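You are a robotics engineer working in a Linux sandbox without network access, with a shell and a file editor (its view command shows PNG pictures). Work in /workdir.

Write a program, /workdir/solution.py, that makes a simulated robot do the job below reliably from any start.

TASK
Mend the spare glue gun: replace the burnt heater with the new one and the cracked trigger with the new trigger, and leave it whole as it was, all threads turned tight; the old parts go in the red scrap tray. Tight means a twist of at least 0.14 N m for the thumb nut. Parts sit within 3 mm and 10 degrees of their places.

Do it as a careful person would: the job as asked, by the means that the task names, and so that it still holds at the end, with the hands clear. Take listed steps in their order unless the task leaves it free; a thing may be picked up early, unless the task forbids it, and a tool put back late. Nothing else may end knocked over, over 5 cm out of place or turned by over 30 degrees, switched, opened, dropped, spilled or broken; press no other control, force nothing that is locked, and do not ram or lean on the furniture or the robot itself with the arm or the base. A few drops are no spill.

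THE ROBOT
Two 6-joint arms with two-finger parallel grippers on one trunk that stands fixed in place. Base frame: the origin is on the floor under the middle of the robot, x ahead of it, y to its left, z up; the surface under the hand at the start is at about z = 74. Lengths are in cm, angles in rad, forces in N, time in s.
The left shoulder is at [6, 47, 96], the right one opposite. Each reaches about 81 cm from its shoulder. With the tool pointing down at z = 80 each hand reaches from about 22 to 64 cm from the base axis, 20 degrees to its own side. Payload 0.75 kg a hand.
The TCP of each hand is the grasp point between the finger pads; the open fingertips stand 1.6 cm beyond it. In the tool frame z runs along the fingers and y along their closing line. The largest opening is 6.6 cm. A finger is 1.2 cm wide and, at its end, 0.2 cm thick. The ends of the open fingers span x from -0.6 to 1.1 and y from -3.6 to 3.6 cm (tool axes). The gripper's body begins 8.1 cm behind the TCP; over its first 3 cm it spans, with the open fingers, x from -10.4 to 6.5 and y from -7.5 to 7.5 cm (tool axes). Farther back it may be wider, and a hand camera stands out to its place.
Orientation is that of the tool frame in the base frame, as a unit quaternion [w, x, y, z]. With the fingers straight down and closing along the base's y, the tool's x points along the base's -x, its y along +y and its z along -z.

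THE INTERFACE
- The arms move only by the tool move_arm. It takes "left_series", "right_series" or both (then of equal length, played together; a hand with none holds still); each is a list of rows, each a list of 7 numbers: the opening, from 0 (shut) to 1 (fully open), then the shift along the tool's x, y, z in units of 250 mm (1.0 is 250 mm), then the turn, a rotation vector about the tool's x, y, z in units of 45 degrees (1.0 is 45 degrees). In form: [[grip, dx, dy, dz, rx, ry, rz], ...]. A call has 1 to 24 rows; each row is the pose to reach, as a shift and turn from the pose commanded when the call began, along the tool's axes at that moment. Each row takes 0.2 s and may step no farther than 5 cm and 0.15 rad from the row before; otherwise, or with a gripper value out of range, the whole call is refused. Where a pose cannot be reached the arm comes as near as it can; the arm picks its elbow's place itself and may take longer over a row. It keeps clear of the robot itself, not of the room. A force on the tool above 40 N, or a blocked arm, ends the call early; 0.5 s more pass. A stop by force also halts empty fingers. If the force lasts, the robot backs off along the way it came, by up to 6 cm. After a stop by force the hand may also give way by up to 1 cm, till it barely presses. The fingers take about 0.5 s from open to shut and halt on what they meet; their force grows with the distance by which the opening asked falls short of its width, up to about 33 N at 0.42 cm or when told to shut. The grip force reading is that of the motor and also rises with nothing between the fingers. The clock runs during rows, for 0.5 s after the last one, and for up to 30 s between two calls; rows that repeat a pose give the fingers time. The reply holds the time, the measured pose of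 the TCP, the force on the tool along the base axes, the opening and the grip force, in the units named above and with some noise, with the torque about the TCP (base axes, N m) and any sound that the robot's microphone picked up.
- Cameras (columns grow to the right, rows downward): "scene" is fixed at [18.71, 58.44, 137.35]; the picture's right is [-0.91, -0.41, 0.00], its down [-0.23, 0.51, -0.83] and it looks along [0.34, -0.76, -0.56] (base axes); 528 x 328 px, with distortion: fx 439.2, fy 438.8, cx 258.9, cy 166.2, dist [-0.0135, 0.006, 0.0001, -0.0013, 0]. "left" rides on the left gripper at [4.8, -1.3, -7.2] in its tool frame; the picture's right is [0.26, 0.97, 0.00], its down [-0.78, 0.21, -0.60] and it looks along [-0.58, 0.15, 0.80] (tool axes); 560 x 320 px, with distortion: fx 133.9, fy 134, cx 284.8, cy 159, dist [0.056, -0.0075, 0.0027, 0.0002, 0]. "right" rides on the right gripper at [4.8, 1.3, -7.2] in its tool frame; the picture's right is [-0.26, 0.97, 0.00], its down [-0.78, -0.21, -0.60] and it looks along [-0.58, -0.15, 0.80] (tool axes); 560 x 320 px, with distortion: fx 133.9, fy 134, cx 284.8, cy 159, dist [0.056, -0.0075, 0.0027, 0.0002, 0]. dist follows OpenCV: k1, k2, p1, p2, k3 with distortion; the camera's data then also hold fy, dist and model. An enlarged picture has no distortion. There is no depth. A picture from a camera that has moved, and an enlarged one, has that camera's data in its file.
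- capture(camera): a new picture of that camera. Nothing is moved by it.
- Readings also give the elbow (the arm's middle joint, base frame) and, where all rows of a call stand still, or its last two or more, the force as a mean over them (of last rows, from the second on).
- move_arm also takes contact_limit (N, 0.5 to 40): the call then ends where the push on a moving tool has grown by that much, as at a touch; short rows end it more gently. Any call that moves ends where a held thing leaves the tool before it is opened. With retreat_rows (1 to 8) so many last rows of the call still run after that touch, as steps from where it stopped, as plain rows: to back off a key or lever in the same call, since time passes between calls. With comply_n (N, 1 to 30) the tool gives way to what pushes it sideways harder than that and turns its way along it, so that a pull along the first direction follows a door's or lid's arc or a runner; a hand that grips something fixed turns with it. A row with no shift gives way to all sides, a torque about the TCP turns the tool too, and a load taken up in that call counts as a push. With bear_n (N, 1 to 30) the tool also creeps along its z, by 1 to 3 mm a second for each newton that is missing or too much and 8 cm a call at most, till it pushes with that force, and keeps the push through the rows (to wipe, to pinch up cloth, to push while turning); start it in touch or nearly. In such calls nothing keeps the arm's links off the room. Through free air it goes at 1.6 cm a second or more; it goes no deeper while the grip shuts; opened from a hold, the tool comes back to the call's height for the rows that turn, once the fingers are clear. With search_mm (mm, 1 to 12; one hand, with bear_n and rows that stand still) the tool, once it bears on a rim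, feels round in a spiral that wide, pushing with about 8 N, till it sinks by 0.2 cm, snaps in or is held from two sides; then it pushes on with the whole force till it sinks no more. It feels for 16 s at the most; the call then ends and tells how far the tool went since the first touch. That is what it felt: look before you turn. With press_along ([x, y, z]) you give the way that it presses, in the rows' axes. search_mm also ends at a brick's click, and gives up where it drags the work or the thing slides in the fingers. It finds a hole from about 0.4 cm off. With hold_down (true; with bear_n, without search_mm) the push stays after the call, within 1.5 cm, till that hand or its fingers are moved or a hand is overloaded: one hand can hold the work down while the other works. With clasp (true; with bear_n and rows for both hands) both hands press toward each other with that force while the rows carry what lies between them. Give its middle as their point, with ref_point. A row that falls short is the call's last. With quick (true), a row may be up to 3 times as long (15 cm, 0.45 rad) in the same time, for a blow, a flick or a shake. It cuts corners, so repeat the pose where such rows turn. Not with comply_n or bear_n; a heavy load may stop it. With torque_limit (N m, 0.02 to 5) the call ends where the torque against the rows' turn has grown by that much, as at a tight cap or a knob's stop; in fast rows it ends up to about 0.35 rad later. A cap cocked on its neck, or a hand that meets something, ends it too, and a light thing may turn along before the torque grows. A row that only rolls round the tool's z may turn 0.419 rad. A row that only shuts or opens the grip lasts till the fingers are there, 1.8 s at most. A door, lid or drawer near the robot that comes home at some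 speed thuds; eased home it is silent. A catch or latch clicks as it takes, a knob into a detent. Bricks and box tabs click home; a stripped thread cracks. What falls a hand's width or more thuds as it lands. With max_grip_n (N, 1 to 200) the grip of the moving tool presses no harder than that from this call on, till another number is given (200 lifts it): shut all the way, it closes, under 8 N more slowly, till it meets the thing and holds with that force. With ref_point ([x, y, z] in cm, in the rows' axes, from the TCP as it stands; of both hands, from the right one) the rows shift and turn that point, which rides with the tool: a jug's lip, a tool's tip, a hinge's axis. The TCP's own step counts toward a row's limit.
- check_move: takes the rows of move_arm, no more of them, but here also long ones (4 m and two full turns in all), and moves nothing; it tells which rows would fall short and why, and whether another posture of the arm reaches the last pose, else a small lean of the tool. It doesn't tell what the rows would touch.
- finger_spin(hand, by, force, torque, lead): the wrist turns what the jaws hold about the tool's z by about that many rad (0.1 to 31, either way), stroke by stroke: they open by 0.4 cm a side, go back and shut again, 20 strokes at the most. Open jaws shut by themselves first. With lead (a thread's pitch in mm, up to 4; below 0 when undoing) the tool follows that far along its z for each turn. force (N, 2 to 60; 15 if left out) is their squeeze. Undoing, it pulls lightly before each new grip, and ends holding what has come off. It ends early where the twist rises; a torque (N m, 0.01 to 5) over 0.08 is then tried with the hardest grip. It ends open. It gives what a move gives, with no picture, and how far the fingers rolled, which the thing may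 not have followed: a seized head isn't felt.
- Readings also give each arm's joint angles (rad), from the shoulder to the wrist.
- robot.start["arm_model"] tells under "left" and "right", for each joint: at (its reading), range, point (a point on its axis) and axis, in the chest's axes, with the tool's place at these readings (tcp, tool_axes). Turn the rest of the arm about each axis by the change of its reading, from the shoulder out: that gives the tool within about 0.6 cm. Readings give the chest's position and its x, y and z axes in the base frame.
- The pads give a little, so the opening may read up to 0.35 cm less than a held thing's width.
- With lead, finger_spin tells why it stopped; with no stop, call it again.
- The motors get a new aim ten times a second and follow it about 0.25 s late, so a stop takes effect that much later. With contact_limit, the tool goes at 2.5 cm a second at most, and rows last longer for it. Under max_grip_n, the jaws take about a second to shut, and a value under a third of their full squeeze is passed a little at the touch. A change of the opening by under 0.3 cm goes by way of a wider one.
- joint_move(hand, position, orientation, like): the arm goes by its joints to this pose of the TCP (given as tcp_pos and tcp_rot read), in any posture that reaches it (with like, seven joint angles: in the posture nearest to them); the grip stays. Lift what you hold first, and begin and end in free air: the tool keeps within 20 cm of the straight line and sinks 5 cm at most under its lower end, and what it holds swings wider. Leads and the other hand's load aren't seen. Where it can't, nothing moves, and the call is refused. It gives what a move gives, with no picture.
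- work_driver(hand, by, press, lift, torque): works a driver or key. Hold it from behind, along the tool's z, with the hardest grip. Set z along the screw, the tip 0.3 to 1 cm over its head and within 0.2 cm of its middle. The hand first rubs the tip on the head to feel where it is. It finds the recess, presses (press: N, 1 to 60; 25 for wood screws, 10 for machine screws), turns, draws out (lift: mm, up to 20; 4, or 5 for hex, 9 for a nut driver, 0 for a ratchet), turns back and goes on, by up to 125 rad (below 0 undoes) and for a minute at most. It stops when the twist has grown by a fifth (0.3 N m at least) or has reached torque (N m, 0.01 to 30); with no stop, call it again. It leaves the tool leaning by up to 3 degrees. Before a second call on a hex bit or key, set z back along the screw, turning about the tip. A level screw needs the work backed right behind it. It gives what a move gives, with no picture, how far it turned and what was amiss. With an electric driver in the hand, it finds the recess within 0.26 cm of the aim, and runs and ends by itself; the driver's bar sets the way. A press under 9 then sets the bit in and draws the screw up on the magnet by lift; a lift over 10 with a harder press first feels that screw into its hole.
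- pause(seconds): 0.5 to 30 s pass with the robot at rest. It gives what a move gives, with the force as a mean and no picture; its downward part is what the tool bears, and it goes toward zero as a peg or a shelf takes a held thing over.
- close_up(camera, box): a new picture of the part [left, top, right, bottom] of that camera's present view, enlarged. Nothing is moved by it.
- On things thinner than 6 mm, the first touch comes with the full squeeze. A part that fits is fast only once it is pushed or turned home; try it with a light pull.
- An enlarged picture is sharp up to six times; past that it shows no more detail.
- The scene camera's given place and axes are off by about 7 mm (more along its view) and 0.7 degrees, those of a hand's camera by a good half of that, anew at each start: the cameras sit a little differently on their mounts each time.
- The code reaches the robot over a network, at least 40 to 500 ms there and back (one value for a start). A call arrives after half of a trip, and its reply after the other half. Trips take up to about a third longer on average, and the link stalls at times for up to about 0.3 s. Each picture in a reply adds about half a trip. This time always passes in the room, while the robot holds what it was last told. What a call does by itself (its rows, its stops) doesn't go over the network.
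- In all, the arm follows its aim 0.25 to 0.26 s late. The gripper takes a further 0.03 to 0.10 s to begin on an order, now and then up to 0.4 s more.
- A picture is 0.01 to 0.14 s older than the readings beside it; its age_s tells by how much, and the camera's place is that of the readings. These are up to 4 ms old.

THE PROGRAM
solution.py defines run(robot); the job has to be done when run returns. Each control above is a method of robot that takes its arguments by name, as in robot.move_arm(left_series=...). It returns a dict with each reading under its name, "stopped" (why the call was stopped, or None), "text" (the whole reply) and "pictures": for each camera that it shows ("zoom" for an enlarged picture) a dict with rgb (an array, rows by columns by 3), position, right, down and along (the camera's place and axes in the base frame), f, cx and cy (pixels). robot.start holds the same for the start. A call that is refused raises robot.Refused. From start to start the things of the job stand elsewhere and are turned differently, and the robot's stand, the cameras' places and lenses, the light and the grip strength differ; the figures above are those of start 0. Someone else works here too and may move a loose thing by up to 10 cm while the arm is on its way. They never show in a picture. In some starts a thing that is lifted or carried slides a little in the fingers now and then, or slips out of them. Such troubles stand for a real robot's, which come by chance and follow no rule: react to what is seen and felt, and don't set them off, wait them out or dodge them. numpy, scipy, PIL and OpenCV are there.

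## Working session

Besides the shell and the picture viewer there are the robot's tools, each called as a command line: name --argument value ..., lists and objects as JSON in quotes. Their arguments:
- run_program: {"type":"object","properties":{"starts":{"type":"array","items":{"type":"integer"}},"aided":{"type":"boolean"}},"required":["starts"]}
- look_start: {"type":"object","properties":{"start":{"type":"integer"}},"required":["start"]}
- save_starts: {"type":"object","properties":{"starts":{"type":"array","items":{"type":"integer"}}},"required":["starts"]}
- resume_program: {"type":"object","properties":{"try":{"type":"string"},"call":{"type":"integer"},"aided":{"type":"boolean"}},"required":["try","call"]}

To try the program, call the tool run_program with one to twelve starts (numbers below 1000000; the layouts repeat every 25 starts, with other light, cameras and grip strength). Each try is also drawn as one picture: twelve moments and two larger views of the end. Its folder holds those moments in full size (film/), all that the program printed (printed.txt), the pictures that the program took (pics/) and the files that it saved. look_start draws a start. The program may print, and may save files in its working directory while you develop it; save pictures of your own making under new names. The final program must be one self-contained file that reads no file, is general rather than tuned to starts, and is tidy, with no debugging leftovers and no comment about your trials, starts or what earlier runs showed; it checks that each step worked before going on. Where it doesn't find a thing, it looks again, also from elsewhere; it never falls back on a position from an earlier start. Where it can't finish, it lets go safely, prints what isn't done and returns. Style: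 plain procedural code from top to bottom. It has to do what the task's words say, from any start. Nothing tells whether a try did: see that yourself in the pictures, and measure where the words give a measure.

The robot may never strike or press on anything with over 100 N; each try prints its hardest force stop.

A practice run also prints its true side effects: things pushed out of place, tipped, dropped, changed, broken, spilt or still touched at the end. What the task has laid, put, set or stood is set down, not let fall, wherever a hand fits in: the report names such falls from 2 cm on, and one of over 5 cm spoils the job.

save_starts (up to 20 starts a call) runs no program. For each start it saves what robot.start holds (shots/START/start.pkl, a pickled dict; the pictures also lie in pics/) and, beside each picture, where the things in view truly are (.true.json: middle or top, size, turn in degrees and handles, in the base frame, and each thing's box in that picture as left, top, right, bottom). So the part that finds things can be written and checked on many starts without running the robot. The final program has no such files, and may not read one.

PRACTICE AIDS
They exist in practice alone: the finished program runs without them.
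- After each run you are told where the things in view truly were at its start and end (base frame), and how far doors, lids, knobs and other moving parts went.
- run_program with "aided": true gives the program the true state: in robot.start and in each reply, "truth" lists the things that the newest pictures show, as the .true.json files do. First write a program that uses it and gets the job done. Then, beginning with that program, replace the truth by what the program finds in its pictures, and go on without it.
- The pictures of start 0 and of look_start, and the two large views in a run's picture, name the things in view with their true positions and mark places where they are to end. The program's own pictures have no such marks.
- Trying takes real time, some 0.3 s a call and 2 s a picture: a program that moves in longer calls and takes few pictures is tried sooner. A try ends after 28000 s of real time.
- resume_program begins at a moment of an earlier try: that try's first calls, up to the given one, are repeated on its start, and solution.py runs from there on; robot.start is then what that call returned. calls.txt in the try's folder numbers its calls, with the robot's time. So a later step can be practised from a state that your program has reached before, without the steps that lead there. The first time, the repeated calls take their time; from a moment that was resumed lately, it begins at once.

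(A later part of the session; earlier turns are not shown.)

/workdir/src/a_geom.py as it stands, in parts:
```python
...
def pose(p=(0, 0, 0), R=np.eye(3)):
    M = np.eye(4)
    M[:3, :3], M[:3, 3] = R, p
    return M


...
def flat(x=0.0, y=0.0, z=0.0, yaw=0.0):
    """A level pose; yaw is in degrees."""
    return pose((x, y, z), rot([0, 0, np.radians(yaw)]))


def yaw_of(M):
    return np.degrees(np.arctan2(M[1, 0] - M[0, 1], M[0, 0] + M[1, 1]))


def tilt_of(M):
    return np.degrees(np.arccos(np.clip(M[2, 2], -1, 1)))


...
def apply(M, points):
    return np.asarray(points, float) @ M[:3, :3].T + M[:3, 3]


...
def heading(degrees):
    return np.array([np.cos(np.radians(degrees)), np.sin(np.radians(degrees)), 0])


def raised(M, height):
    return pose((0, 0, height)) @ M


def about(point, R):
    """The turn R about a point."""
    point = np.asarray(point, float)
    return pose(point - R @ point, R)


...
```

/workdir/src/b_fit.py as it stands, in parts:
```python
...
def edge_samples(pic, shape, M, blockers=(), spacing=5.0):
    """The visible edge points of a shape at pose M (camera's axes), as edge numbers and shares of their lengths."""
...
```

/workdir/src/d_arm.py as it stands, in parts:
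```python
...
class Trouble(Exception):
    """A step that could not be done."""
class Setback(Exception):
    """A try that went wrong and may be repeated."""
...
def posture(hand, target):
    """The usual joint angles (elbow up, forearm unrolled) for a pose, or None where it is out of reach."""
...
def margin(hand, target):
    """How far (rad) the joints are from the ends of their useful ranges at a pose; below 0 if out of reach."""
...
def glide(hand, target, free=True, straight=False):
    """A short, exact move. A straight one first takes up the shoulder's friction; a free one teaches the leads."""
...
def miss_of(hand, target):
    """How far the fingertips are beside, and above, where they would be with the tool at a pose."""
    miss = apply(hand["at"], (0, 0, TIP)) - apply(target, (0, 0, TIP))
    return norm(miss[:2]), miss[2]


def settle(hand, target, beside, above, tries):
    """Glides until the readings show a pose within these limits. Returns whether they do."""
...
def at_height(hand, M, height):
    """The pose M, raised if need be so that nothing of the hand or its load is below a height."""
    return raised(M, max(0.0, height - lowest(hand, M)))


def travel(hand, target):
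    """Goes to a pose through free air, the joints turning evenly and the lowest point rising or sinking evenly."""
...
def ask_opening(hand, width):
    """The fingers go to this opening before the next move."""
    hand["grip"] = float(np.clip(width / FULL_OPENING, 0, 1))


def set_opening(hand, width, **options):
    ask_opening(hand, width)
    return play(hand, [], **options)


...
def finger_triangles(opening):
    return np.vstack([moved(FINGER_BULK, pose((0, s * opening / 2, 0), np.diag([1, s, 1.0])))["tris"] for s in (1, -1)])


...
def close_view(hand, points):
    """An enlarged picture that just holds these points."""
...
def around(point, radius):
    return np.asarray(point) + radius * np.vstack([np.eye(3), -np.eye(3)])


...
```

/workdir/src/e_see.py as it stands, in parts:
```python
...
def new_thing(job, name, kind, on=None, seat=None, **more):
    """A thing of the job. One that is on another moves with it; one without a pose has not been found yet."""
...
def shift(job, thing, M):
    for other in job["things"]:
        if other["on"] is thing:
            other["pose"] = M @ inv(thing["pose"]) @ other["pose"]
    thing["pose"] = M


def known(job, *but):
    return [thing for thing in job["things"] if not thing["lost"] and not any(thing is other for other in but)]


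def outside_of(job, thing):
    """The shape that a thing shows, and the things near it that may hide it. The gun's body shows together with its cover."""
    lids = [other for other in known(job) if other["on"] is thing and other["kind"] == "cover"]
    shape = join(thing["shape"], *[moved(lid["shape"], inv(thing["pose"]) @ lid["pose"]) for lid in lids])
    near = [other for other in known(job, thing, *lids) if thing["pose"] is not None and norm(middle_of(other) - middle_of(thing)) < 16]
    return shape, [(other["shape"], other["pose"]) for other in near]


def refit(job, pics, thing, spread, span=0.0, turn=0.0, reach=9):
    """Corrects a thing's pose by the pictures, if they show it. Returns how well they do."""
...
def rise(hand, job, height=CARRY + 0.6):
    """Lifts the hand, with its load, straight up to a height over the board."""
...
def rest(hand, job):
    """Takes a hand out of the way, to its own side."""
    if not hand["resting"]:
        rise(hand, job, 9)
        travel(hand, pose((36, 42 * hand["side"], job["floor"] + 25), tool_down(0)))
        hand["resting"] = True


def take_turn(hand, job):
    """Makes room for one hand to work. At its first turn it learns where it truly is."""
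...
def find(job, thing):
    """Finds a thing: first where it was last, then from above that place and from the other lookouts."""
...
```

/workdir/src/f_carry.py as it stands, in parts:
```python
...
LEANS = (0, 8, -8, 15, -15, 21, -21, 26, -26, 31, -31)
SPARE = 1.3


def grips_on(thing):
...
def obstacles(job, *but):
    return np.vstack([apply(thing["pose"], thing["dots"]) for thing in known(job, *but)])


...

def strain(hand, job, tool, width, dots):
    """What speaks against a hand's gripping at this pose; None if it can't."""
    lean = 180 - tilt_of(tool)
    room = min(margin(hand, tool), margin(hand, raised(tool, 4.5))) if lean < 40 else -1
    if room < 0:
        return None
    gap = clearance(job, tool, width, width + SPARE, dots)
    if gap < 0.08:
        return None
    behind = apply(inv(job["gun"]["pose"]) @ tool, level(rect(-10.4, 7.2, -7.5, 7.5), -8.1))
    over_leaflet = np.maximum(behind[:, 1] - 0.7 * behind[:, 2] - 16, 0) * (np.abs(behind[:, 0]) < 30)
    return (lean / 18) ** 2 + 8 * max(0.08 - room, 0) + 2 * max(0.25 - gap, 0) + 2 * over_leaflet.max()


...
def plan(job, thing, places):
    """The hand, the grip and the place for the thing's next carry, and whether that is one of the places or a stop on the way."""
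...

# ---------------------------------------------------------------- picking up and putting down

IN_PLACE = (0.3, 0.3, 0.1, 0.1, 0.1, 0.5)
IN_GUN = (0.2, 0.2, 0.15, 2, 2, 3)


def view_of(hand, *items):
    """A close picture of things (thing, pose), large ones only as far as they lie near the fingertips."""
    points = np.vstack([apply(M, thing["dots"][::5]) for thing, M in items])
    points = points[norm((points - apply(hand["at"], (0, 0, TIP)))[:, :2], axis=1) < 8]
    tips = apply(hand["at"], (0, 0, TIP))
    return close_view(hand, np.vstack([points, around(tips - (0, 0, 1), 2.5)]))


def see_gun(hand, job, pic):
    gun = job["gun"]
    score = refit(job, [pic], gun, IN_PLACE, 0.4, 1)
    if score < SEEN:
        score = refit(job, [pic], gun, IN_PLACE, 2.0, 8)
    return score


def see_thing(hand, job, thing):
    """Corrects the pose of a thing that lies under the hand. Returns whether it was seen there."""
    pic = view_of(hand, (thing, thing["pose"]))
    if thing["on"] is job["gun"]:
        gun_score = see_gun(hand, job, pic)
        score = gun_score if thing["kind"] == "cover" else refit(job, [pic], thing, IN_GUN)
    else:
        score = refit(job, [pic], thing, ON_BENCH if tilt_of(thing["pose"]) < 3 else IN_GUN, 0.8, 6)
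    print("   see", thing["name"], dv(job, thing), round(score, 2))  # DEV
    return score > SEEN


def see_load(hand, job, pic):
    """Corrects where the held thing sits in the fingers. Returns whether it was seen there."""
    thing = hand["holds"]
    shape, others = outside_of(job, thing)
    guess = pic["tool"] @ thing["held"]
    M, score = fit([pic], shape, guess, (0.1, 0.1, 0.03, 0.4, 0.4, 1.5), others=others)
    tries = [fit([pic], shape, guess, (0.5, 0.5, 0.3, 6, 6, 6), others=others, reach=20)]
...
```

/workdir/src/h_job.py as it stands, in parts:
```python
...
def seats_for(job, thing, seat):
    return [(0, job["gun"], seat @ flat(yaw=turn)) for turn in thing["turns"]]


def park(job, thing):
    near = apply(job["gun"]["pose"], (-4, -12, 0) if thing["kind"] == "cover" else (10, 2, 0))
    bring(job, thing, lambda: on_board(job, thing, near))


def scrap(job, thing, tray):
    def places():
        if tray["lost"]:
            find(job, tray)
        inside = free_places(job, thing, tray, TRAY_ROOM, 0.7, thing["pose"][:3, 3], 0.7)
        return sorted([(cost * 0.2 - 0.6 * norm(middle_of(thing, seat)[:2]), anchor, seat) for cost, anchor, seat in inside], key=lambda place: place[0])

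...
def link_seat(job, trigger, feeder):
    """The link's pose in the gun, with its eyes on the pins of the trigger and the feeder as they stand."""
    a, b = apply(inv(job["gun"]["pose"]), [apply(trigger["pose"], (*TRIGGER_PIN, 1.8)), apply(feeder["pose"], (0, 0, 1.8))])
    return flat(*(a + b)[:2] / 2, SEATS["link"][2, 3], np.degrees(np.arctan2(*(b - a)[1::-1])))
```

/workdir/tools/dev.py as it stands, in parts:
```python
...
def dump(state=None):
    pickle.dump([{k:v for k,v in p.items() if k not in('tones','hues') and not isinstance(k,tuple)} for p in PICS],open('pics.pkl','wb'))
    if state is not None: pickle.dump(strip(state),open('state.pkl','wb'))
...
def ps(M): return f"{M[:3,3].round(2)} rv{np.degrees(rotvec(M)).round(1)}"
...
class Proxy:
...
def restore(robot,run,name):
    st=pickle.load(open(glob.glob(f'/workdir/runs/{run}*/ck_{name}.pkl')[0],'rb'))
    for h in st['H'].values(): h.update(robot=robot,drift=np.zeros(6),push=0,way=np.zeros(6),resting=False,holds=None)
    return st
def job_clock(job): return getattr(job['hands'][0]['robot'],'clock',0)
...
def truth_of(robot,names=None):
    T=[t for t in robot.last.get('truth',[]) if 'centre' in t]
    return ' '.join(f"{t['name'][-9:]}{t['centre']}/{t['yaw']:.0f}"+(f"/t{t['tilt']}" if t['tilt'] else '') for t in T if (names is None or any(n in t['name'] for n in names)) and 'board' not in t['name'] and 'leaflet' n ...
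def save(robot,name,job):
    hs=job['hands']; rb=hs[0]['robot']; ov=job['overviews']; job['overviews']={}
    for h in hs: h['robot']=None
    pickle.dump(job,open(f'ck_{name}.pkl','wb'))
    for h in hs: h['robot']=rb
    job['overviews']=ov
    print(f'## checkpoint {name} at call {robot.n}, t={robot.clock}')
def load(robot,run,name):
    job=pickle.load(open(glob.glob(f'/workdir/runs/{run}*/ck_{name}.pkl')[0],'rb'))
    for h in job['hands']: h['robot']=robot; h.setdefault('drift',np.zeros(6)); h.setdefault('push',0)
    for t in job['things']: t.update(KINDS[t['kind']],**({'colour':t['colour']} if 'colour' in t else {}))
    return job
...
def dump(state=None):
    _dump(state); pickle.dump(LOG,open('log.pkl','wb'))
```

```bash
cd /workdir && python3 - <<'E'
p='src/f_carry.py'; s=open(p).read()
s=s.replace('''    return (lean / 18) ** 2 + 8 * max(0.08 - room, 0) + 2 * max(0.25 - gap, 0) + 2 * over_leaflet.max()''',
'''    stretched = max(1.05 - posture(hand, tool)[2] + hand["offsets"][2], 0)
    return (lean / 22) ** 2 + 5 * stretched ** 2 + 8 * max(0.08 - room, 0) + 2 * max(0.25 - gap, 0) + 2 * over_leaflet.max()''')
s=s.replace('''    return np.vstack([apply(thing["pose"], thing["dots"]) for thing in known(job, *but)])''',
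'''    return np.vstack([apply(thing["pose"], thing["dots"]) for thing in known(job, *but)] + job["blocked"])''')
a=s.index('# ---------------------------------------------------------------- picking up')
s=s[:a]+'''# ---------------------------------------------------------------- picking up and putting down

IN_PLACE = (0.3, 0.3, 0.05, 0.1, 0.1, 0.5)
IN_SEAT = (0.15, 0.15, 0.015, 0.2, 0.2, 3)
LYING = (0.5, 0.5, 0.05, 0.3, 0.3, 5)
NUDGES = [(0, 0), (0, 0), (0.1, 0), (-0.1, 0), (0, 0.1), (0, -0.1), (0.2, 0), (-0.2, 0)]


def view_of(hand, *items):
    """A close picture of things (thing, pose), large ones only as far as they lie near the fingertips."""
    tips = apply(hand["at"], (0, 0, TIP))
    points = np.vstack([apply(M, thing["dots"][::5]) for thing, M in items])
    return close_view(hand, np.vstack([points[norm((points - tips)[:, :2], axis=1) < 8], around(tips - (0, 0, 1), 2.5)]))


def see_gun(job, pic):
    """Corrects the gun's pose. Returns whether it was seen."""
    score = refit(job, [pic], job["gun"], IN_PLACE, 0.4, 1)
    print("   gun", ps(job["gun"]["pose"]), round(score, 2))  # DEV
    return score > SEEN or refit(job, [pic], job["gun"], IN_PLACE, 2.0, 8) > SEEN


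def see_thing(hand, job, thing):
    """Corrects the pose of a thing that lies under the hand. Returns whether it was seen there."""
    gun = job["gun"]
    pic = view_of(hand, (thing, thing["pose"]), *[(gun, gun["pose"])] * (thing["on"] is gun))
    if thing["on"] is gun and not see_gun(job, pic):
        return False
    shape, others = outside_of(job, thing)
    if thing["on"] is gun:
        M, score = fit([pic], shape, thing["pose"], IN_SEAT, others=others)
    else:
        M, score = fit([pic], shape, thing["pose"], LYING, 0.8, 6, others)
    loose, loose_score = fit([pic], shape, M, ANYHOW, others=others, reach=16)
    print("   see", thing["name"], ps(inv(gun["pose"]) @ M), round(score, 2), "loose", ps(inv(gun["pose"]) @ loose), round(loose_score, 2))  # DEV
    if loose_score > score + 0.12:
        M, score = loose, loose_score
    if score > SEEN:
        shift(job, thing, M)
    return score > SEEN


def see_load(hand, job, pic):
    """Corrects where the held thing sits in the fingers."""
    thing = hand["holds"]
    shape, others = outside_of(job, thing)
    guess = pic["tool"] @ thing["held"]
    M, score = fit([pic], shape, guess, (0.15, 0.15, 0.02, 0.4, 0.4, 2), others=others)
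    tries = [fit([pic], shape, guess, (0.5, 0.5, 0.3, 6, 6, 6), others=others, reach=20)]
    if max(score, tries[0][1]) < 0.9 * thing["best score"]:
        for turn in (-25, -12, 0, 12, 25):
            swung = pic["tool"] @ about((PAD, 0, TIP - 0.4), rot([0, np.radians(turn), 0])) @ thing["held"]
            tries.append(fit([pic], shape, swung, (0.5, 0.5, 0.5, 8, 8, 8), 1.0, 4, others, 20))
    loose = max(tries, key=lambda t: t[1])
    print("   load", ps(inv(guess) @ M), round(score, 2), "loose", ps(inv(guess) @ loose[0]), round(loose[1], 2))  # DEV
    if loose[1] > score + 0.1:
        M, score = loose
    if score < SEEN:
        raise Setback("the %s doesn't show in the fingers" % thing["name"])
    thing["held"], thing["pose"], thing["best score"] = inv(pic["tool"]) @ M, M, score


def take_hold(hand, thing):
    """Notes that the shut fingers have a thing between them."""
    if not thing["width"] - 0.5 < hand["opening"] < thing["width"] + 0.3:
        raise Setback("the fingers didn't close on the %s" % thing["name"])
    thing["held"], thing["best score"] = inv(hand["at"]) @ thing["pose"], 0.6
    hand["holds"], thing["on"] = thing, None


def lift_out(hand, entry):
    """Lifts the load straight up and gently, till it is clear of its seat."""
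    start = hand["at"]
    for height in np.arange(0.4, entry + 1.6, 0.5):
        glide(hand, raised(start, height), free=False, straight=True)
        if hand["at"][2, 3] > start[2, 3] + entry + 0.2:
            return
    raise Setback("the %s sticks in its seat" % hand["holds"]["name"])


def pick(hand, job, thing, grip):
    top = apply(thing["pose"], thing["dots"])[:, 2].max()
    entry = thing["entry"] if thing["on"] is job["gun"] else 0
    ask_opening(hand, thing["width"] + SPARE)
    rise(hand, job)
    travel(hand, at_height(hand, thing["pose"] @ grip, job["floor"] + CARRY + 0.4))
    glide(hand, at_height(hand, thing["pose"] @ grip, top + 1.2))
    if not see_thing(hand, job, thing):
        thing["lost"] = True
        raise Setback("the %s isn't where it was" % thing["name"])
    tool = thing["pose"] @ grip
    settle(hand, at_height(hand, tool, top + 0.5), 0.15, 0.35, 3)
    glide(hand, raised(tool, 0.15), straight=True)
    if not settle(hand, tool, 0.1, 0.13, 5) and not settle(hand, tool, 0.25, 0.25, 2):
        raise Setback("the fingers don't get round the %s" % thing["name"])
    miss = (hand["at"] - tool)[:3, 3]  # DEV
    set_opening(hand, 0, max_grip_n=job["squeeze"])
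    print("   gripped", thing["name"], hand["opening"], miss.round(2), (hand["at"] - tool)[:3, 3].round(2), hand["joints"].round(2))  # DEV
    if abs(miss_of(hand, tool)[1]) > 0.45:
        raise Setback("the fingers closed too high or too low on the %s" % thing["name"])
    thing["pose"] = pose(-(inv(hand["at"]) @ tool)[1, 3] * hand["at"][:3, 1]) @ thing["pose"]
    take_hold(hand, thing)
    if entry:
        lift_out(hand, entry)
    rise(hand, job, CARRY)


def lower(hand, goal, height):
    """Lowers the load from a height over its goal till it bears on something. Returns how far above the goal that is."""
    trace = [(hand["at"] - raised(goal, height))[:3, 3].round(2)]  # DEV
    while height > -0.9:
        height -= 0.4
        glide(hand, raised(goal, height), free=False, straight=True)
        trace.append(((hand["at"] - goal)[:3, 3].round(2).tolist(), hand["push"]))  # DEV
        if miss_of(hand, goal)[1] > height + 0.15 and hand["push"] > TOUCH:
            break
    print("   lower", *trace)  # DEV
    return miss_of(hand, goal)[1]


def let_go(hand, job, place):
    """Opens the fingers, lifts them clear and looks whether the thing lies at its place."""
    thing, (_, anchor, seat) = hand["holds"], place
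    hand["holds"], thing["pose"] = None, anchor["pose"] @ seat
    thing["on"] = anchor if seat[2, 3] > 0.1 else None
    set_opening(hand, thing["width"] + SPARE)
    glide(hand, at_height(hand, hand["at"], apply(thing["pose"], thing["dots"])[:, 2].max() + 1.2), straight=True)
    if not see_thing(hand, job, thing):
        thing["lost"] = True
        raise Setback("the %s doesn't lie where it was put" % thing["name"])


def tool_for(hand, job, place):
    """The tool's pose with which the held thing is at a place."""
    thing = hand["holds"]
    tool = place[1]["pose"] @ place[2] @ inv(thing["held"])
    if strain(hand, job, tool, thing["width"], obstacles(job, thing), 0.0) is None:
        raise Setback("the %s has shifted in the fingers" % thing["name"])
    return tool


def set_down(hand, job, thing, place):
    """Sets the held thing down on the board or in the tray."""
    _, anchor, seat = place
    travel(hand, at_height(hand, tool_for(hand, job, place), job["floor"] + CARRY))
    see_load(hand, job, view_of(hand, (thing, thing["pose"])))
    if anchor["kind"] == "tray":
        if refit(job, [close_view(hand, apply(anchor["pose"], anchor["dots"][::20]))], anchor, LYING, 1.0, 4) < SEEN:
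            anchor["lost"] = True
            raise Setback("the tray isn't where it was")
    goal = tool_for(hand, job, place)
    for height in (2.2, 0.6):
        glide(hand, raised(goal, height), straight=True)
        if hand["push"] > TOUCH:
            break
    if lower(hand, goal, height) > 0.5:
        job["blocked"].append(apply(anchor["pose"] @ seat, thing["dots"]))
        raise Setback("something lies where the %s was to go" % thing["name"])
    let_go(hand, job, place)


def aside(hand, job, tool):
    """A pose near the given one from which the camera sees past the load to the most of the gun."""
    gun, thing = job["gun"], hand["holds"]

    def sight(M):
        pic = {**hand["lens"], "f": 400.0, "fy": 400.0, "cx": 1000, "cy": 1000, "rgb": np.zeros((2000, 2000, 1), np.uint8), "dist": np.zeros(5)}
        V = inv(M @ hand["mount"])
        blockers = [apply(V @ M, finger_triangles(hand["opening"])), apply(V @ M @ thing["held"], thing["shape"]["tris"])]
        return len(edge_samples(pic, gun["shape"], V @ gun["pose"], blockers)[0]) * (margin(hand, M) > 0)

    return max([pose(6 * heading(way)) @ tool for way in range(0, 360, 45)], key=sight)


def fit_in(hand, job, thing, place):
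    """Lowers the held thing into its seat in the gun; where it lands on the rim, looks again and tries a little to the side."""
    gun, entry = job["gun"], thing["entry"]
    above = at_height(hand, raised(tool_for(hand, job, place), entry + 0.6), job["floor"] + CARRY)
    travel(hand, aside(hand, job, above) if thing["kind"] == "cover" else above)
    for attempt, nudge in enumerate([None] + NUDGES):
        if attempt:
            settle(hand, raised(tool_for(hand, job, place), entry + 0.5), 0.15, 0.25, 2)
        pic = view_of(hand, (thing, thing["pose"]), (gun, gun["pose"]))
        see_load(hand, job, pic)
        if not (attempt and thing["kind"] == "cover") and not see_gun(job, pic):
            raise Setback("the gun doesn't show under the %s" % thing["name"])
        if not attempt:
            glide(hand, at_height(hand, raised(tool_for(hand, job, place), entry + 0.6), job["floor"] + CARRY - 0.2))
            continue
        goal = tool_for(hand, job, place)
        goal = pose(goal[:3, :2] @ nudge * (1, 1, 0)) @ goal
        settle(hand, raised(goal, entry + 0.25), 0.05, 0.2, 6)
        if lower(hand, goal, entry + 0.25) < 0.25:
            return let_go(hand, job, place)
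        lift_out(hand, goal[2, 3] + entry - hand["at"][2, 3])
    raise Setback("the %s doesn't go into its seat" % thing["name"])


def sits_at(thing, place):
    """Whether a thing lies as it would at a place, give or take the play of its seat."""
    D = inv(place[1]["pose"] @ place[2]) @ thing["pose"]
    return norm(D[:2, 3]) < 0.22 and abs(D[2, 3]) < 0.2 and tilt_of(D) < 5 and (abs(yaw_of(D)) < 6 or thing["kind"] == "nut")


def bring(job, thing, places):
    """Takes a thing to one of the places that places() lists, by way of a stop on the board if need be."""
    for _ in range(TRIES):
        hand = None
        try:
            if thing["lost"]:
                find(job, thing)
            hand, grip, place, arrives = plan(job, thing, places())
            print("  plan", thing["name"], hand["name"], ps(thing["pose"] @ grip), ps(place[1]["pose"] @ place[2]), arrives, job_clock(job))  # DEV
            take_turn(hand, job)
            if hand["holds"] is None:
                pick(hand, job, thing, grip)
            rise(hand, job, CARRY)
            snug = place[1] is job["gun"] and place[2][2, 3] > 0.1
            (fit_in if snug else set_down)(hand, job, thing, place)
            if snug and not sits_at(thing, place):
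                raise Setback("the %s doesn't sit right" % thing["name"])
            if arrives:
                return
        except Setback as setback:
            print("Again:", setback)
            if hand and hand["holds"] is None:
                set_opening(hand, thing["width"] + SPARE)
    raise Trouble("the %s didn't get to its place" % thing["name"])
'''
s=s.replace('''def strain(hand, job, tool, width, dots):
    """What speaks against a hand's gripping at this pose; None if it can't."""''','''def strain(hand, job, tool, width, dots, care=1.0):
    """What speaks against a hand's gripping at this pose; None if it can't. care: how much room it is to leave."""''')
s=s.replace("    if room < 0:\n        return None","    if room < 0.04 * (care - 1):\n        return None")
s=s.replace("    if gap < 0.08:\n","    if gap < 0.2 * care - 0.12:\n")
s=s.replace("SPARE = 1.3\n","SPARE = 1.3\nTRIES = 4\n")
open(p,'w').write(s)
E
cat > solution.py <<'E'
exec(open('/workdir/tools/dev.py').read())
def run(robot):
    robot=Proxy(robot,153)
    old=restore(robot,'015_start0','parked0'); L,R=old['H']['left'],old['H']['right']
    job={'hands':[L,R],'things':[],'overviews':{},'floor':old['gun'][2,3],'squeeze':15,'blocked':[]}
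    gun=job['gun']=new_thing(job,'gun','body'); gun['pose']=flat(*old['gun'][:3,3],yaw_of(old['gun'])); gun['lost']=False
    cover=new_thing(job,'cover','cover',gun); link=new_thing(job,'link','link',gun); feeder=new_thing(job,'feeder','feeder',gun)
    oh=new_thing(job,'burnt heater','heater',gun,colour='dark',spot=(-.5,0,1.6),area=13); ot=new_thing(job,'cracked trigger','trigger',gun,colour=None)
    tray=new_thing(job,'tray','tray'); nh=new_thing(job,'new heater','heater'); nt=new_thing(job,'new trigger','trigger')
    nuts=[new_thing(job,'nut','nut') for k in (0,1)]
    prev=load(robot,'020_start0','found')
    for t,o in zip(job['things'],prev['things']):
        if t['lost']: t.update(pose=o['pose'],lost=False)
    for n in nuts: n['pose']=flat(*n['pose'][:2,3],job['floor'])
    rest(L,job); glide(R,raised(R['at'],1))
    try:
        park(job,cover);  save(robot,'cover',job)
        park(job,link);  save(robot,'link',job)
        scrap(job,oh,tray);  save(robot,'oh',job)
        scrap(job,ot,tray);  save(robot,'ot',job)
        bring(job,nh,lambda:seats_for(job,nh,SEATS['heater'])); print(truth_of(robot,['new h','body'])); save(robot,'nh',job)
        bring(job,nt,lambda:seats_for(job,nt,SEATS['trigger'])); print(truth_of(robot,['new t','body'])); save(robot,'nt',job)
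        print(see_thing(R,job,feeder)); seat=link_seat(job,nt,feeder); print(ps(seat))
        bring(job,link,lambda:seats_for(job,link,seat)); print(truth_of(robot,['link','new t','feeder','body'])); save(robot,'link2',job)
        bring(job,cover,lambda:seats_for(job,cover,SEATS['cover'])); print(truth_of(robot,['cover','body'])); save(robot,'cover2',job)
        for n,stud in zip(nuts,STUDS):
            bring(job,n,lambda:seats_for(job,n,flat(*stud,NUT_FREE))); print(truth_of(robot,['nut','body'])); save(robot,'nut',job)
    except Trouble as e: print('TROUBLE',e)
    finally: dump()
E
python3 -c "
exec(open('tools/dev.py').read()); print('ok')"
```

```text
ok
```

resume_program --try "015_start0" --call 153 --aided true

```text
start 0: the program ran to its end; ended at 673 s after 320 calls; force stops 0; side effects: none; picture: runs/023_start0/film.png
truly, at the start (base frame, cm): new heater middle [50.4, -33.0, 76.2], turned -21.0 degrees; new trigger middle [32.3, -2.1, 76.2], turned 169.0 degrees; glue gun cover middle [43.2, -0.7, 77.3], turned -90.0 degrees; thumb nut middle [49.4, -1.5, 78.7], turned -90.0 degrees; thumb nut middle [38.8, -6.2, 78.7], turned -90.0 degrees; burnt heater middle [48.2, 4.4, 76.5], turned -90.0 degrees; cracked trigger middle [43.2, -1.6, 76.4], turned -90.0 degrees; red scrap tray top [43.3, -18.9, 75.6], turned 75.0 degrees; beige project board middle [40.5, 0.0, 75.0], turned -90.0 degrees; glue gun body middle [43.2, -0.8, 77.1], turned -90.0 degrees; red scrap tray middle [43.3, -18.9, 76.4], turned -105.0 degrees; glue gun leaflet middle [70.0, 6.9, 87.3], turned -85.0 degrees
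truly, at the end (base frame, cm): new heater middle [48.2, 4.6, 76.5], turned -89.0 degrees; new trigger middle [43.2, -1.4, 76.4], turned -91.0 degrees; glue gun cover middle [43.3, -0.6, 77.3], turned -89.0 degrees; thumb nut middle [28.4, -9.6, 75.8], turned 37.0 degrees; thumb nut middle [34.7, 0.3, 75.8], turned 88.0 degrees; cracked trigger middle [43.0, -23.0, 76.6], turned -78.0 degrees; red scrap tray top [43.3, -19.0, 75.6], turned 74.0 degrees; beige project board middle [40.5, 0.0, 75.0], turned -90.0 degrees; glue gun body middle [43.3, -0.6, 77.1], turned -89.0 degrees; red scrap tray middle [43.3, -19.0, 76.4], turned -106.0 degrees; glue gun leaflet middle [70.0, 6.9, 87.3], turned -85.0 degrees
 -0.   -0.2 179.8] False 583.1
   see nut [  9.34 -10.77  -0.08] rv[-0.   0.  96.2] 0.57 loose [  9.3  -10.85   0.02] rv[ -0.5   3.2 100.3] 0.62
   gripped nut 1.9 [-0.04 -0.08 -0.02] [-0.08 -0.19 -0.16] [0.93 0.65 1.63 0.01 0.87 0.82]
   load [ 0.02 -0.05 -0.  ] rv[-0.   0.1  0.5] 0.44 loose [ 0.01 -0.05 -0.1 ] rv[0.4 2.  0.8] 0.6
   lower [ 0.01  0.05 -0.05] ([-0.11, -0.14, -0.03], -0.1) ([0.0, -0.04, -0.18], 1.3) ([0.13, 0.2, -0.19], 8.7)
   see nut [-0.97 -8.51 -0.02] rv[  0.    0.  -83.4] 0.66 loose [-0.98 -8.53 -0.04] rv[ -0.2  -0.1 -82.4] 0.66
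  plan nut right [34.84  0.01 76.93] rv[-179.6  -10.    -0.1] [34.95 -0.12 75.  ] rv[ -0.   -0.2 179.8] False 608.0
   see nut [-0.96 -8.5  -0.02] rv[ -0.    0.  -77.7] 0.59 loose [-0.93 -8.73 -0.38] rv[ -2.6  -4.1 -77.4] 0.61
   gripped nut 1.82 [ 0.02 -0.04  0.06] [ 0.07 -0.11 -0.07] [ 1.02  0.93  1.06 -0.    1.15 -2.34]
   load [ 0.05 -0.01 -0.  ] rv[ 0.2 -0.1 -0.1] 0.57 loose [ 0.11 -0.03 -0.11] rv[0.5 1.7 2.7] 0.63
   lower [-0.02 -0.01 -0.04] ([0.14, 0.06, 0.19], 1.0) ([0.11, 0.02, -0.03], 2.8) ([0.18, 0.15, -0.04], 8.2)
   see nut [-0.96 -8.58 -0.03] rv[ -0.1   0.  -82.7] 0.62 loose [-0.98 -8.64 -0.1 ] rv[ -1.8  -0.4 -80.7] 0.65
  plan nut right [34.78 -0.01 76.92] rv[-179.5  -11.1    0. ] [34.95 -0.12 75.  ] rv[ -0.   -0.2 179.8] False 629.3
   see nut [-0.95 -8.57 -0.04] rv[ -0.1  -0.  -76.9] 0.57 loose [-0.9  -8.54 -0.13] rv[  3.5  -0.3 -76.8] 0.6
   gripped nut 1.87 [-0.02 -0.03  0.13] [-0.08 -0.17 -0.1 ] [ 1.02  0.93  1.07  0.    1.15 -2.34]
   load [ 0.04 -0.04 -0.01] rv[-0.   0.1 -0. ] 0.44 loose [ 0.1  -0.05 -0.2 ] rv[0.1 0.7 1.4] 0.62
   lower [-0.11 -0.15 -0.15] ([0.03, 0.08, 0.17], 0.8) ([0.11, 0.08, -0.15], 1.7) ([0.08, 0.04, -0.25], 6.0)
   see nut [-0.82 -8.5  -0.02] rv[ -0.    0.  -83.9] 0.6 loose [-0.82 -8.55 -0.08] rv[ -0.8  -1.1 -85.7] 0.6
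  plan nut right [34.86 -0.15 76.93] rv[-179.6   -9.2   -0. ] [34.95 -0.12 75.  ] rv[ -0.   -0.2 179.8] False 651.0
   see nut [-0.8  -8.56 -0.01] rv[ -0.1  -0.  -78. ] 0.58 loose [-0.78 -8.84 -0.42] rv[ -4.2  -4.4 -74.9] 0.62
   gripped nut 1.92 [ 0.02 -0.05  0.13] [0.12 0.12 0.13] [ 1.02  0.93  1.06 -0.    1.15 -2.33]
   load [-0.03 -0.01 -0.01] rv[ 0.1 -0.1 -0.2] 0.55 loose [ 0.05 -0.05 -0.15] rv[-0.5  1.5  0.9] 0.65
   lower [ 0.05  0.   -0.05] ([0.02, -0.02, 0.21], 1.6) ([0.05, 0.09, -0.05], 4.7)
   see nut [-0.9  -8.69 -0.05] rv[ -0.    0.  -83.9] 0.59 loose [-0.93 -8.79 -0.18] rv[ -2.2  -0.7 -83.1] 0.64
TROUBLE the nut didn't get to its place
```

```bash
cd /workdir && head -n 85 runs/023_start0/printed.txt | cut -c1-330
```

```text
  plan cover right [42.55 -5.64 78.51] rv[-177.8  -18.1  -12.4] [30.85 11.66 74.91] rv[  0.    0.  -59.9] True 350.2
   gun [43.52 -1.2  75.02] rv[ -0.   -0.  -90.9] 0.86
   see cover [ 0.  -0.   1.3] rv[ 0.1 -0.1  0. ] 0.88 loose [0.  0.  1.3] rv[ 0.2 -0.2  0. ] 0.88
   gripped cover 4.26 [-0.08  0.03  0.01] [-0.06 -0.11 -0.05] [ 0.88  0.83  1.22 -0.1   1.   -2.4 ]
   load [-0.2  -0.   -0.02] rv[-0.1  0.  -0.4] 0.8 loose [-0.21  0.   -0.04] rv[ 0.1  0.1 -0.4] 0.81
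   lower [-0.04 -0.1  -0.19] ([-0.05, 0.02, 0.09], 1.5) ([-0.02, 0.11, 0.02], 0.7) ([0.1, 0.31, 0.0], 11.9)
   see cover [-13.15 -12.61   0.05] rv[ 0.3  0.1 30.1] 0.88 loose [-13.15 -12.61   0.05] rv[ 0.4  0.1 30.1] 0.88
## checkpoint cover at call 186, t=379.9
  plan link right [47.3  -4.53 78.66] rv[ 61.6 161.   -4.3] [ 52.62 -10.54  75.03] rv[-0.  -0.  29.1] True 379.9
   gun [43.57 -1.2  75.01] rv[  0.1   0.1 -90.7] 0.84
   see link [3.22 3.74 1.82] rv[-0.  0. 50.] 0.72 loose [3.19 3.7  1.85] rv[-2.1  1.7 49.9] 0.77
   gripped link 1.0 [-0.01  0.05  0.08] [ 0.06  0.12 -0.1 ] [ 0.85  1.12  0.62 -0.14  1.39  1.58]
   load [-0.    0.02 -0.01] rv[-0.2  0.6 -0.5] 0.66 loose [ 0.    0.01 -0.07] rv[-0.6  1.4 -0.7] 0.71
   lower [-0.06 -0.01  0.03] ([0.05, -0.07, 0.16], 1.6) ([0.22, 0.05, 0.16], 5.8)
   see link [9.11 9.53 0.05] rv[ -0.3   0.1 120.2] 0.64 loose [9.19 9.44 0.24] rv[ -3.8  -1.6 120. ] 0.64
## checkpoint link at call 209, t=405.3
  plan burnt heater right [48.56  1.79 77.96] rv[-113.5 -112.1  -26.4] [ 42.68 -15.3   75.33] rv[  0.  -0. 164.] True 405.3
   gun [43.54 -1.24 75.01] rv[  0.1   0.1 -90.7] 0.83
   see burnt heater [-3.96  4.94  0.3 ] rv[-0.1 -0.   0.2] 0.76 loose [-3.95  4.89  0.5 ] rv[-3.5 -2.2  0.3] 0.84
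   gripped burnt heater 1.93 [-0.01 -0.09 -0.03] [-0.01 -0.1  -0.18] [0.75 1.1  0.75 0.39 1.   2.17]
   load [-0.09 -0.02  0.  ] rv[-0.5  0.  -0. ] 0.71 loose [-0.12 -0.07  0.08] rv[-3.1 -1.4 -0. ] 0.76
   lower [-0.11 -0.09 -0.07] ([0.04, -0.01, 0.23], 0.9) ([0.16, 0.17, 0.09], 5.1)
   see burnt heater [13.87 -0.51  0.33] rv[  -0.4   -0.3 -105.9] 0.72 loose [13.82 -0.7   0.83] rv[  -6.5   -0.3 -105.4] 0.88
## checkpoint oh at call 235, t=437.9
  plan cracked trigger right [42.93 -1.38 77.45] rv[178.5 -14.3  12.5] [ 44.99 -22.52  75.21] rv[  0.2   0.4 -76.1] True 437.9
   gun [43.51 -1.2  74.95] rv[  0.1   0.  -90.8] 0.82
   see cracked trigger [0.44 2.22 0.35] rv[0.  0.  3.1] 0.59 loose [0.45 2.25 0.55] rv[1.5 0.8 3.1] 0.64
   gripped cracked trigger 1.45 [ 0.04 -0.03  0.04] [-0.13 -0.15 -0.42] [ 0.93  1.02  0.89 -0.13  1.17 -2.05]
   load [-0.06 -0.01  0.01] rv[-0.1 -0.1  2.7] 0.68 loose [-0.16 -0.03 -0.01] rv[-0.7  3.7  2.8] 0.7
   lower [0.05 0.03 0.08] ([0.09, 0.13, 0.34], 3.0) ([0.24, 0.12, 0.23], 8.5)
   see cracked trigger [21.29  2.12  0.43] rv[ 0.  -0.1 12.1] 0.68 loose [21.32  2.16  0.57] rv[ 0.8 -1.3 11.7] 0.72
## checkpoint ot at call 261, t=459.9
  plan new heater right [ 52.47 -34.16  77.41] rv[ -29.5 -151.5   -6.8] [48.52  2.69 75.26] rv[  0.1   0.  -90.8] True 459.9
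   see new heater [32.55  8.55 -0.04] rv[-0.   0.2 68.7] 0.8 loose [32.58  8.58  0.39] rv[-1.2 -4.9 68.9] 0.85
   gripped new heater 1.94 [0.   0.06 0.1 ] [0.   0.1  0.19] [0.17 0.97 1.03 0.24 1.53 0.5 ]
   load [-0.07 -0.01  0.  ] rv[-0.  -0.1  0.6] 0.67 loose [-0.03 -0.09  0.2 ] rv[-5.2 -2.4  0.7] 0.86
   gun [43.57 -1.18 74.96] rv[  0.1   0.  -90.8] 0.76
   load [-0. -0.  0.] rv[ 0.  -0.1 -0. ] 0.81 loose [0.01 0.01 0.05] rv[ 0.7 -0.6  0. ] 0.82
   gun [43.6  -1.22 74.96] rv[  0.1   0.  -90.9] 0.86
   lower [-0.05  0.    0.03] ([0.03, 0.02, 1.15], 1.8) ([0.24, 0.16, 0.92], 1.0) ([0.31, 0.15, 0.79], 4.7)
   load [0. 0. 0.] rv[-0.  -0.1 -0. ] 0.81 loose [0.02 0.01 0.04] rv[ 0.4 -0.6 -0. ] 0.82
   gun [43.6  -1.17 74.96] rv[  0.1   0.  -90.9] 0.85
   lower [-0.02  0.01 -0.04] ([0.04, 0.14, 0.99], 0.6) ([-0.05, 0.01, 0.4], 1.1) ([0.05, 0.1, 0.32], 1.8) ([0.06, 0.2, 0.22], 6.7)
   gun [43.62 -1.18 74.99] rv[  0.1   0.  -90.4] 0.85
   see new heater [-3.95  4.98  0.3 ] rv[-0.   0.  -0.2] 0.79 loose [-3.96  4.95  0.5 ] rv[-1.6 -0.9 -0.4] 0.89
ew heater[48.2, 4.4, 76.5]/-90  gun body[43.2, -0.8, 77.1]/-90
## checkpoint nh at call 298, t=493.0
  plan new trigger right [33.49 -1.95 77.05] rv[  99.  -142.2    6.9] [45.86 -1.64 75.34] rv[  0.1   0.  -89.9] True 493.0
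   see new trigger [  3.52 -11.01   0.06] rv[  -0.3   -0.2 -101.6] 0.75 loose [  3.51 -11.02   0.1 ] rv[  -0.7   -0.3 -101.6] 0.76
   gripped new trigger 1.4 [ 0.03 -0.04 -0.1 ] [ 0.02 -0.   -0.17] [ 1.03  0.96  1.01 -0.02  1.31 -0.17]
   load [0.01 0.11 0.  ] rv[ 0.1 -0.   0.3] 0.75 loose [0.02 0.13 0.04] rv[ 0.6 -0.2  0.2] 0.77
   gun [43.53 -1.12 74.95] rv[  0.1   0.  -90.5] 0.82
   load [0.   0.   0.01] rv[ 0.  -0.   0.1] 0.74 loose [-0.05  0.05  0.11] rv[1.7 2.8 0. ] 0.8
   gun [43.54 -1.17 74.94] rv[  0.2  -0.  -90.6] 0.84
   lower [-0.05 -0.03 -0.19] ([0.04, 0.11, 1.5], 0.0) ([-0.0, 0.08, 1.07], 0.9) ([0.01, 0.01, 0.71], 1.3) ([0.06, 0.06, 0.28], 1.6) ([0.03, 0.06, -0.03], 1.4) ([0.1, 0.17, -0.06], 9.4)
   gun [43.6  -1.09 74.93] rv[  0.2  -0.  -90.2] 0.84
   see new trigger [0.46 2.23 0.35] rv[-0.  -0.  -0.6] 0.65 loose [0.49 2.27 0.54] rv[ 1.4 -1.2 -0.7] 0.71
w trigger[43.2, -1.5, 76.4]/-90/t3  gun body[43.3, -0.7, 77.1]/-90
## checkpoint nt at call 331, t=526.1
   gun [43.61 -1.1  74.92] rv[  0.2  -0.1 -90.2] 0.84
   see feeder [4.19 4.93 0.33] rv[-0.  -0.  -0.1] 0.76 loose [4.24 4.77 0.51] rv[-6.  -5.5 -1.5] 0.89
True
[3.11 3.74 1.82] rv[ 0.   0.  52.1]
  plan link right [ 53.09 -10.38  76.86] rv[-43.8 166.7   3.1] [47.33 -4.23 76.75] rv[  0.1  -0.1 -38.2] True 526.1
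   see link [9.31 9.42 0.13] rv[ -0.6   0.3 119.6] 0.65 loose [9.36 9.41 0.18] rv[ -3.5  -3.5 119.7] 0.63
   gripped link 1.04 [ 0.05 -0.02  0.06] [-0.08  0.14  0.1 ] [ 0.67  1.02  0.88 -0.02  1.1   0.17]
   load [-0.03  0.02  0.  ] rv[ 0.  -0.1  0.1] 0.76 loose [-0.04  0.03  0.03] rv[ 0.8 -0.6  0.2] 0.78
   gun [43.66 -1.07 74.99] rv[  0.2   0.  -90.2] 0.83
   load [-0.   -0.02  0.  ] rv[ 0.  -0.  -0.4] 0.74 loose [-0.01 -0.01  0.02] rv[ 0.7  0.  -0.3] 0.75
   gun [43.64 -1.11 75.02] rv[  0.2   0.1 -90.2] 0.84
   lower [0.   0.07 0.09] ([-0.05, -0.1, -0.07], 2.7) ([-0.02, -0.06, -0.01], 1.0) ([0.1, 0.08, -0.08], 9.5)
   gun [43.66 -1.01 75.01] rv[  0.2   0.2 -90.2] 0.85
   see link [3.21 3.71 1.82] rv[-0.   0.  51.5] 0.74 loose [3.17 3.67 1.87] rv[-1.6  1.8 51.4] 0.8
w trigger[43.2, -1.5, 76.4]/-91/t3 ck feeder[48.3, -4.8, 76.5]/-90 gger link[47.0, -3.8, 77.4]/-38/t2  gun body[43.3, -0.6, 77.1]/-90
## checkpoint link2 at call 362, t=553.6
  plan cover right [32.39  7.69 77.34] rv[-165.7  -61.5  -12. ] [43.66 -1.01 76.31] rv[  0.2   0.2 -90.2] True 553.6
   see cover [-13.14 -12.62   0.01] rv[ 0.3 -0.1 29.5] 0.88 loose [-13.14 -12.62  -0.01] rv[ 0.5 -0.1 29.4] 0.88
   gripped cover 4.28 [ 0.06 -0.03  0.12] [ 0.07 -0.06 -0.2 ] [ 1.14  1.07  0.77 -0.07  1.16 -2.69]
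   load [-0.2   0.02 -0.02] rv[-0.   0.  -0.4] 0.81 loose [-0.21  0.02 -0.04] rv[ 0.2  0.  -0.4] 0.82
   gun [43.56 -1.03 74.99] rv[  0.2   0.2 -90.1] 0.88
   load [ 0.    0.   -0.01] rv[-0.1 -0.   0.1] 0.82 loose [-0.    0.   -0.01] rv[-0.  -0.   0.1] 0.81
   lower [0.12 0.01 0.05] ([0.11, 0.05, 2.46], 1.0) ([0.01, -0.04, 1.98], 1.5) ([0.12, -0.0, 1.6], 0.4) ([0.03, -0.0, 1.19], 1.4) ([0.05, 0.03, 0.81], 1.0) ([0.04, 0.04, 0.42], 0.8) ([0.05, 0.03, 0.06], 1.3) ([0.14, 0.07, -0.02], 12.4)
   gun [43.69 -0.95 75.  ] rv[  0.1   0.1 -90.2] 0.85
   see cover [0.  0.  1.3] rv[ 0.1 -0.2  0. ] 0.88 loose [0.  0.  1.3] rv[ 0.3 -0.4 -0. ] 0.89
gun cover[43.3, -0.6, 77.3]/-89  gun body[43.3, -0.6, 77.1]/-89
```

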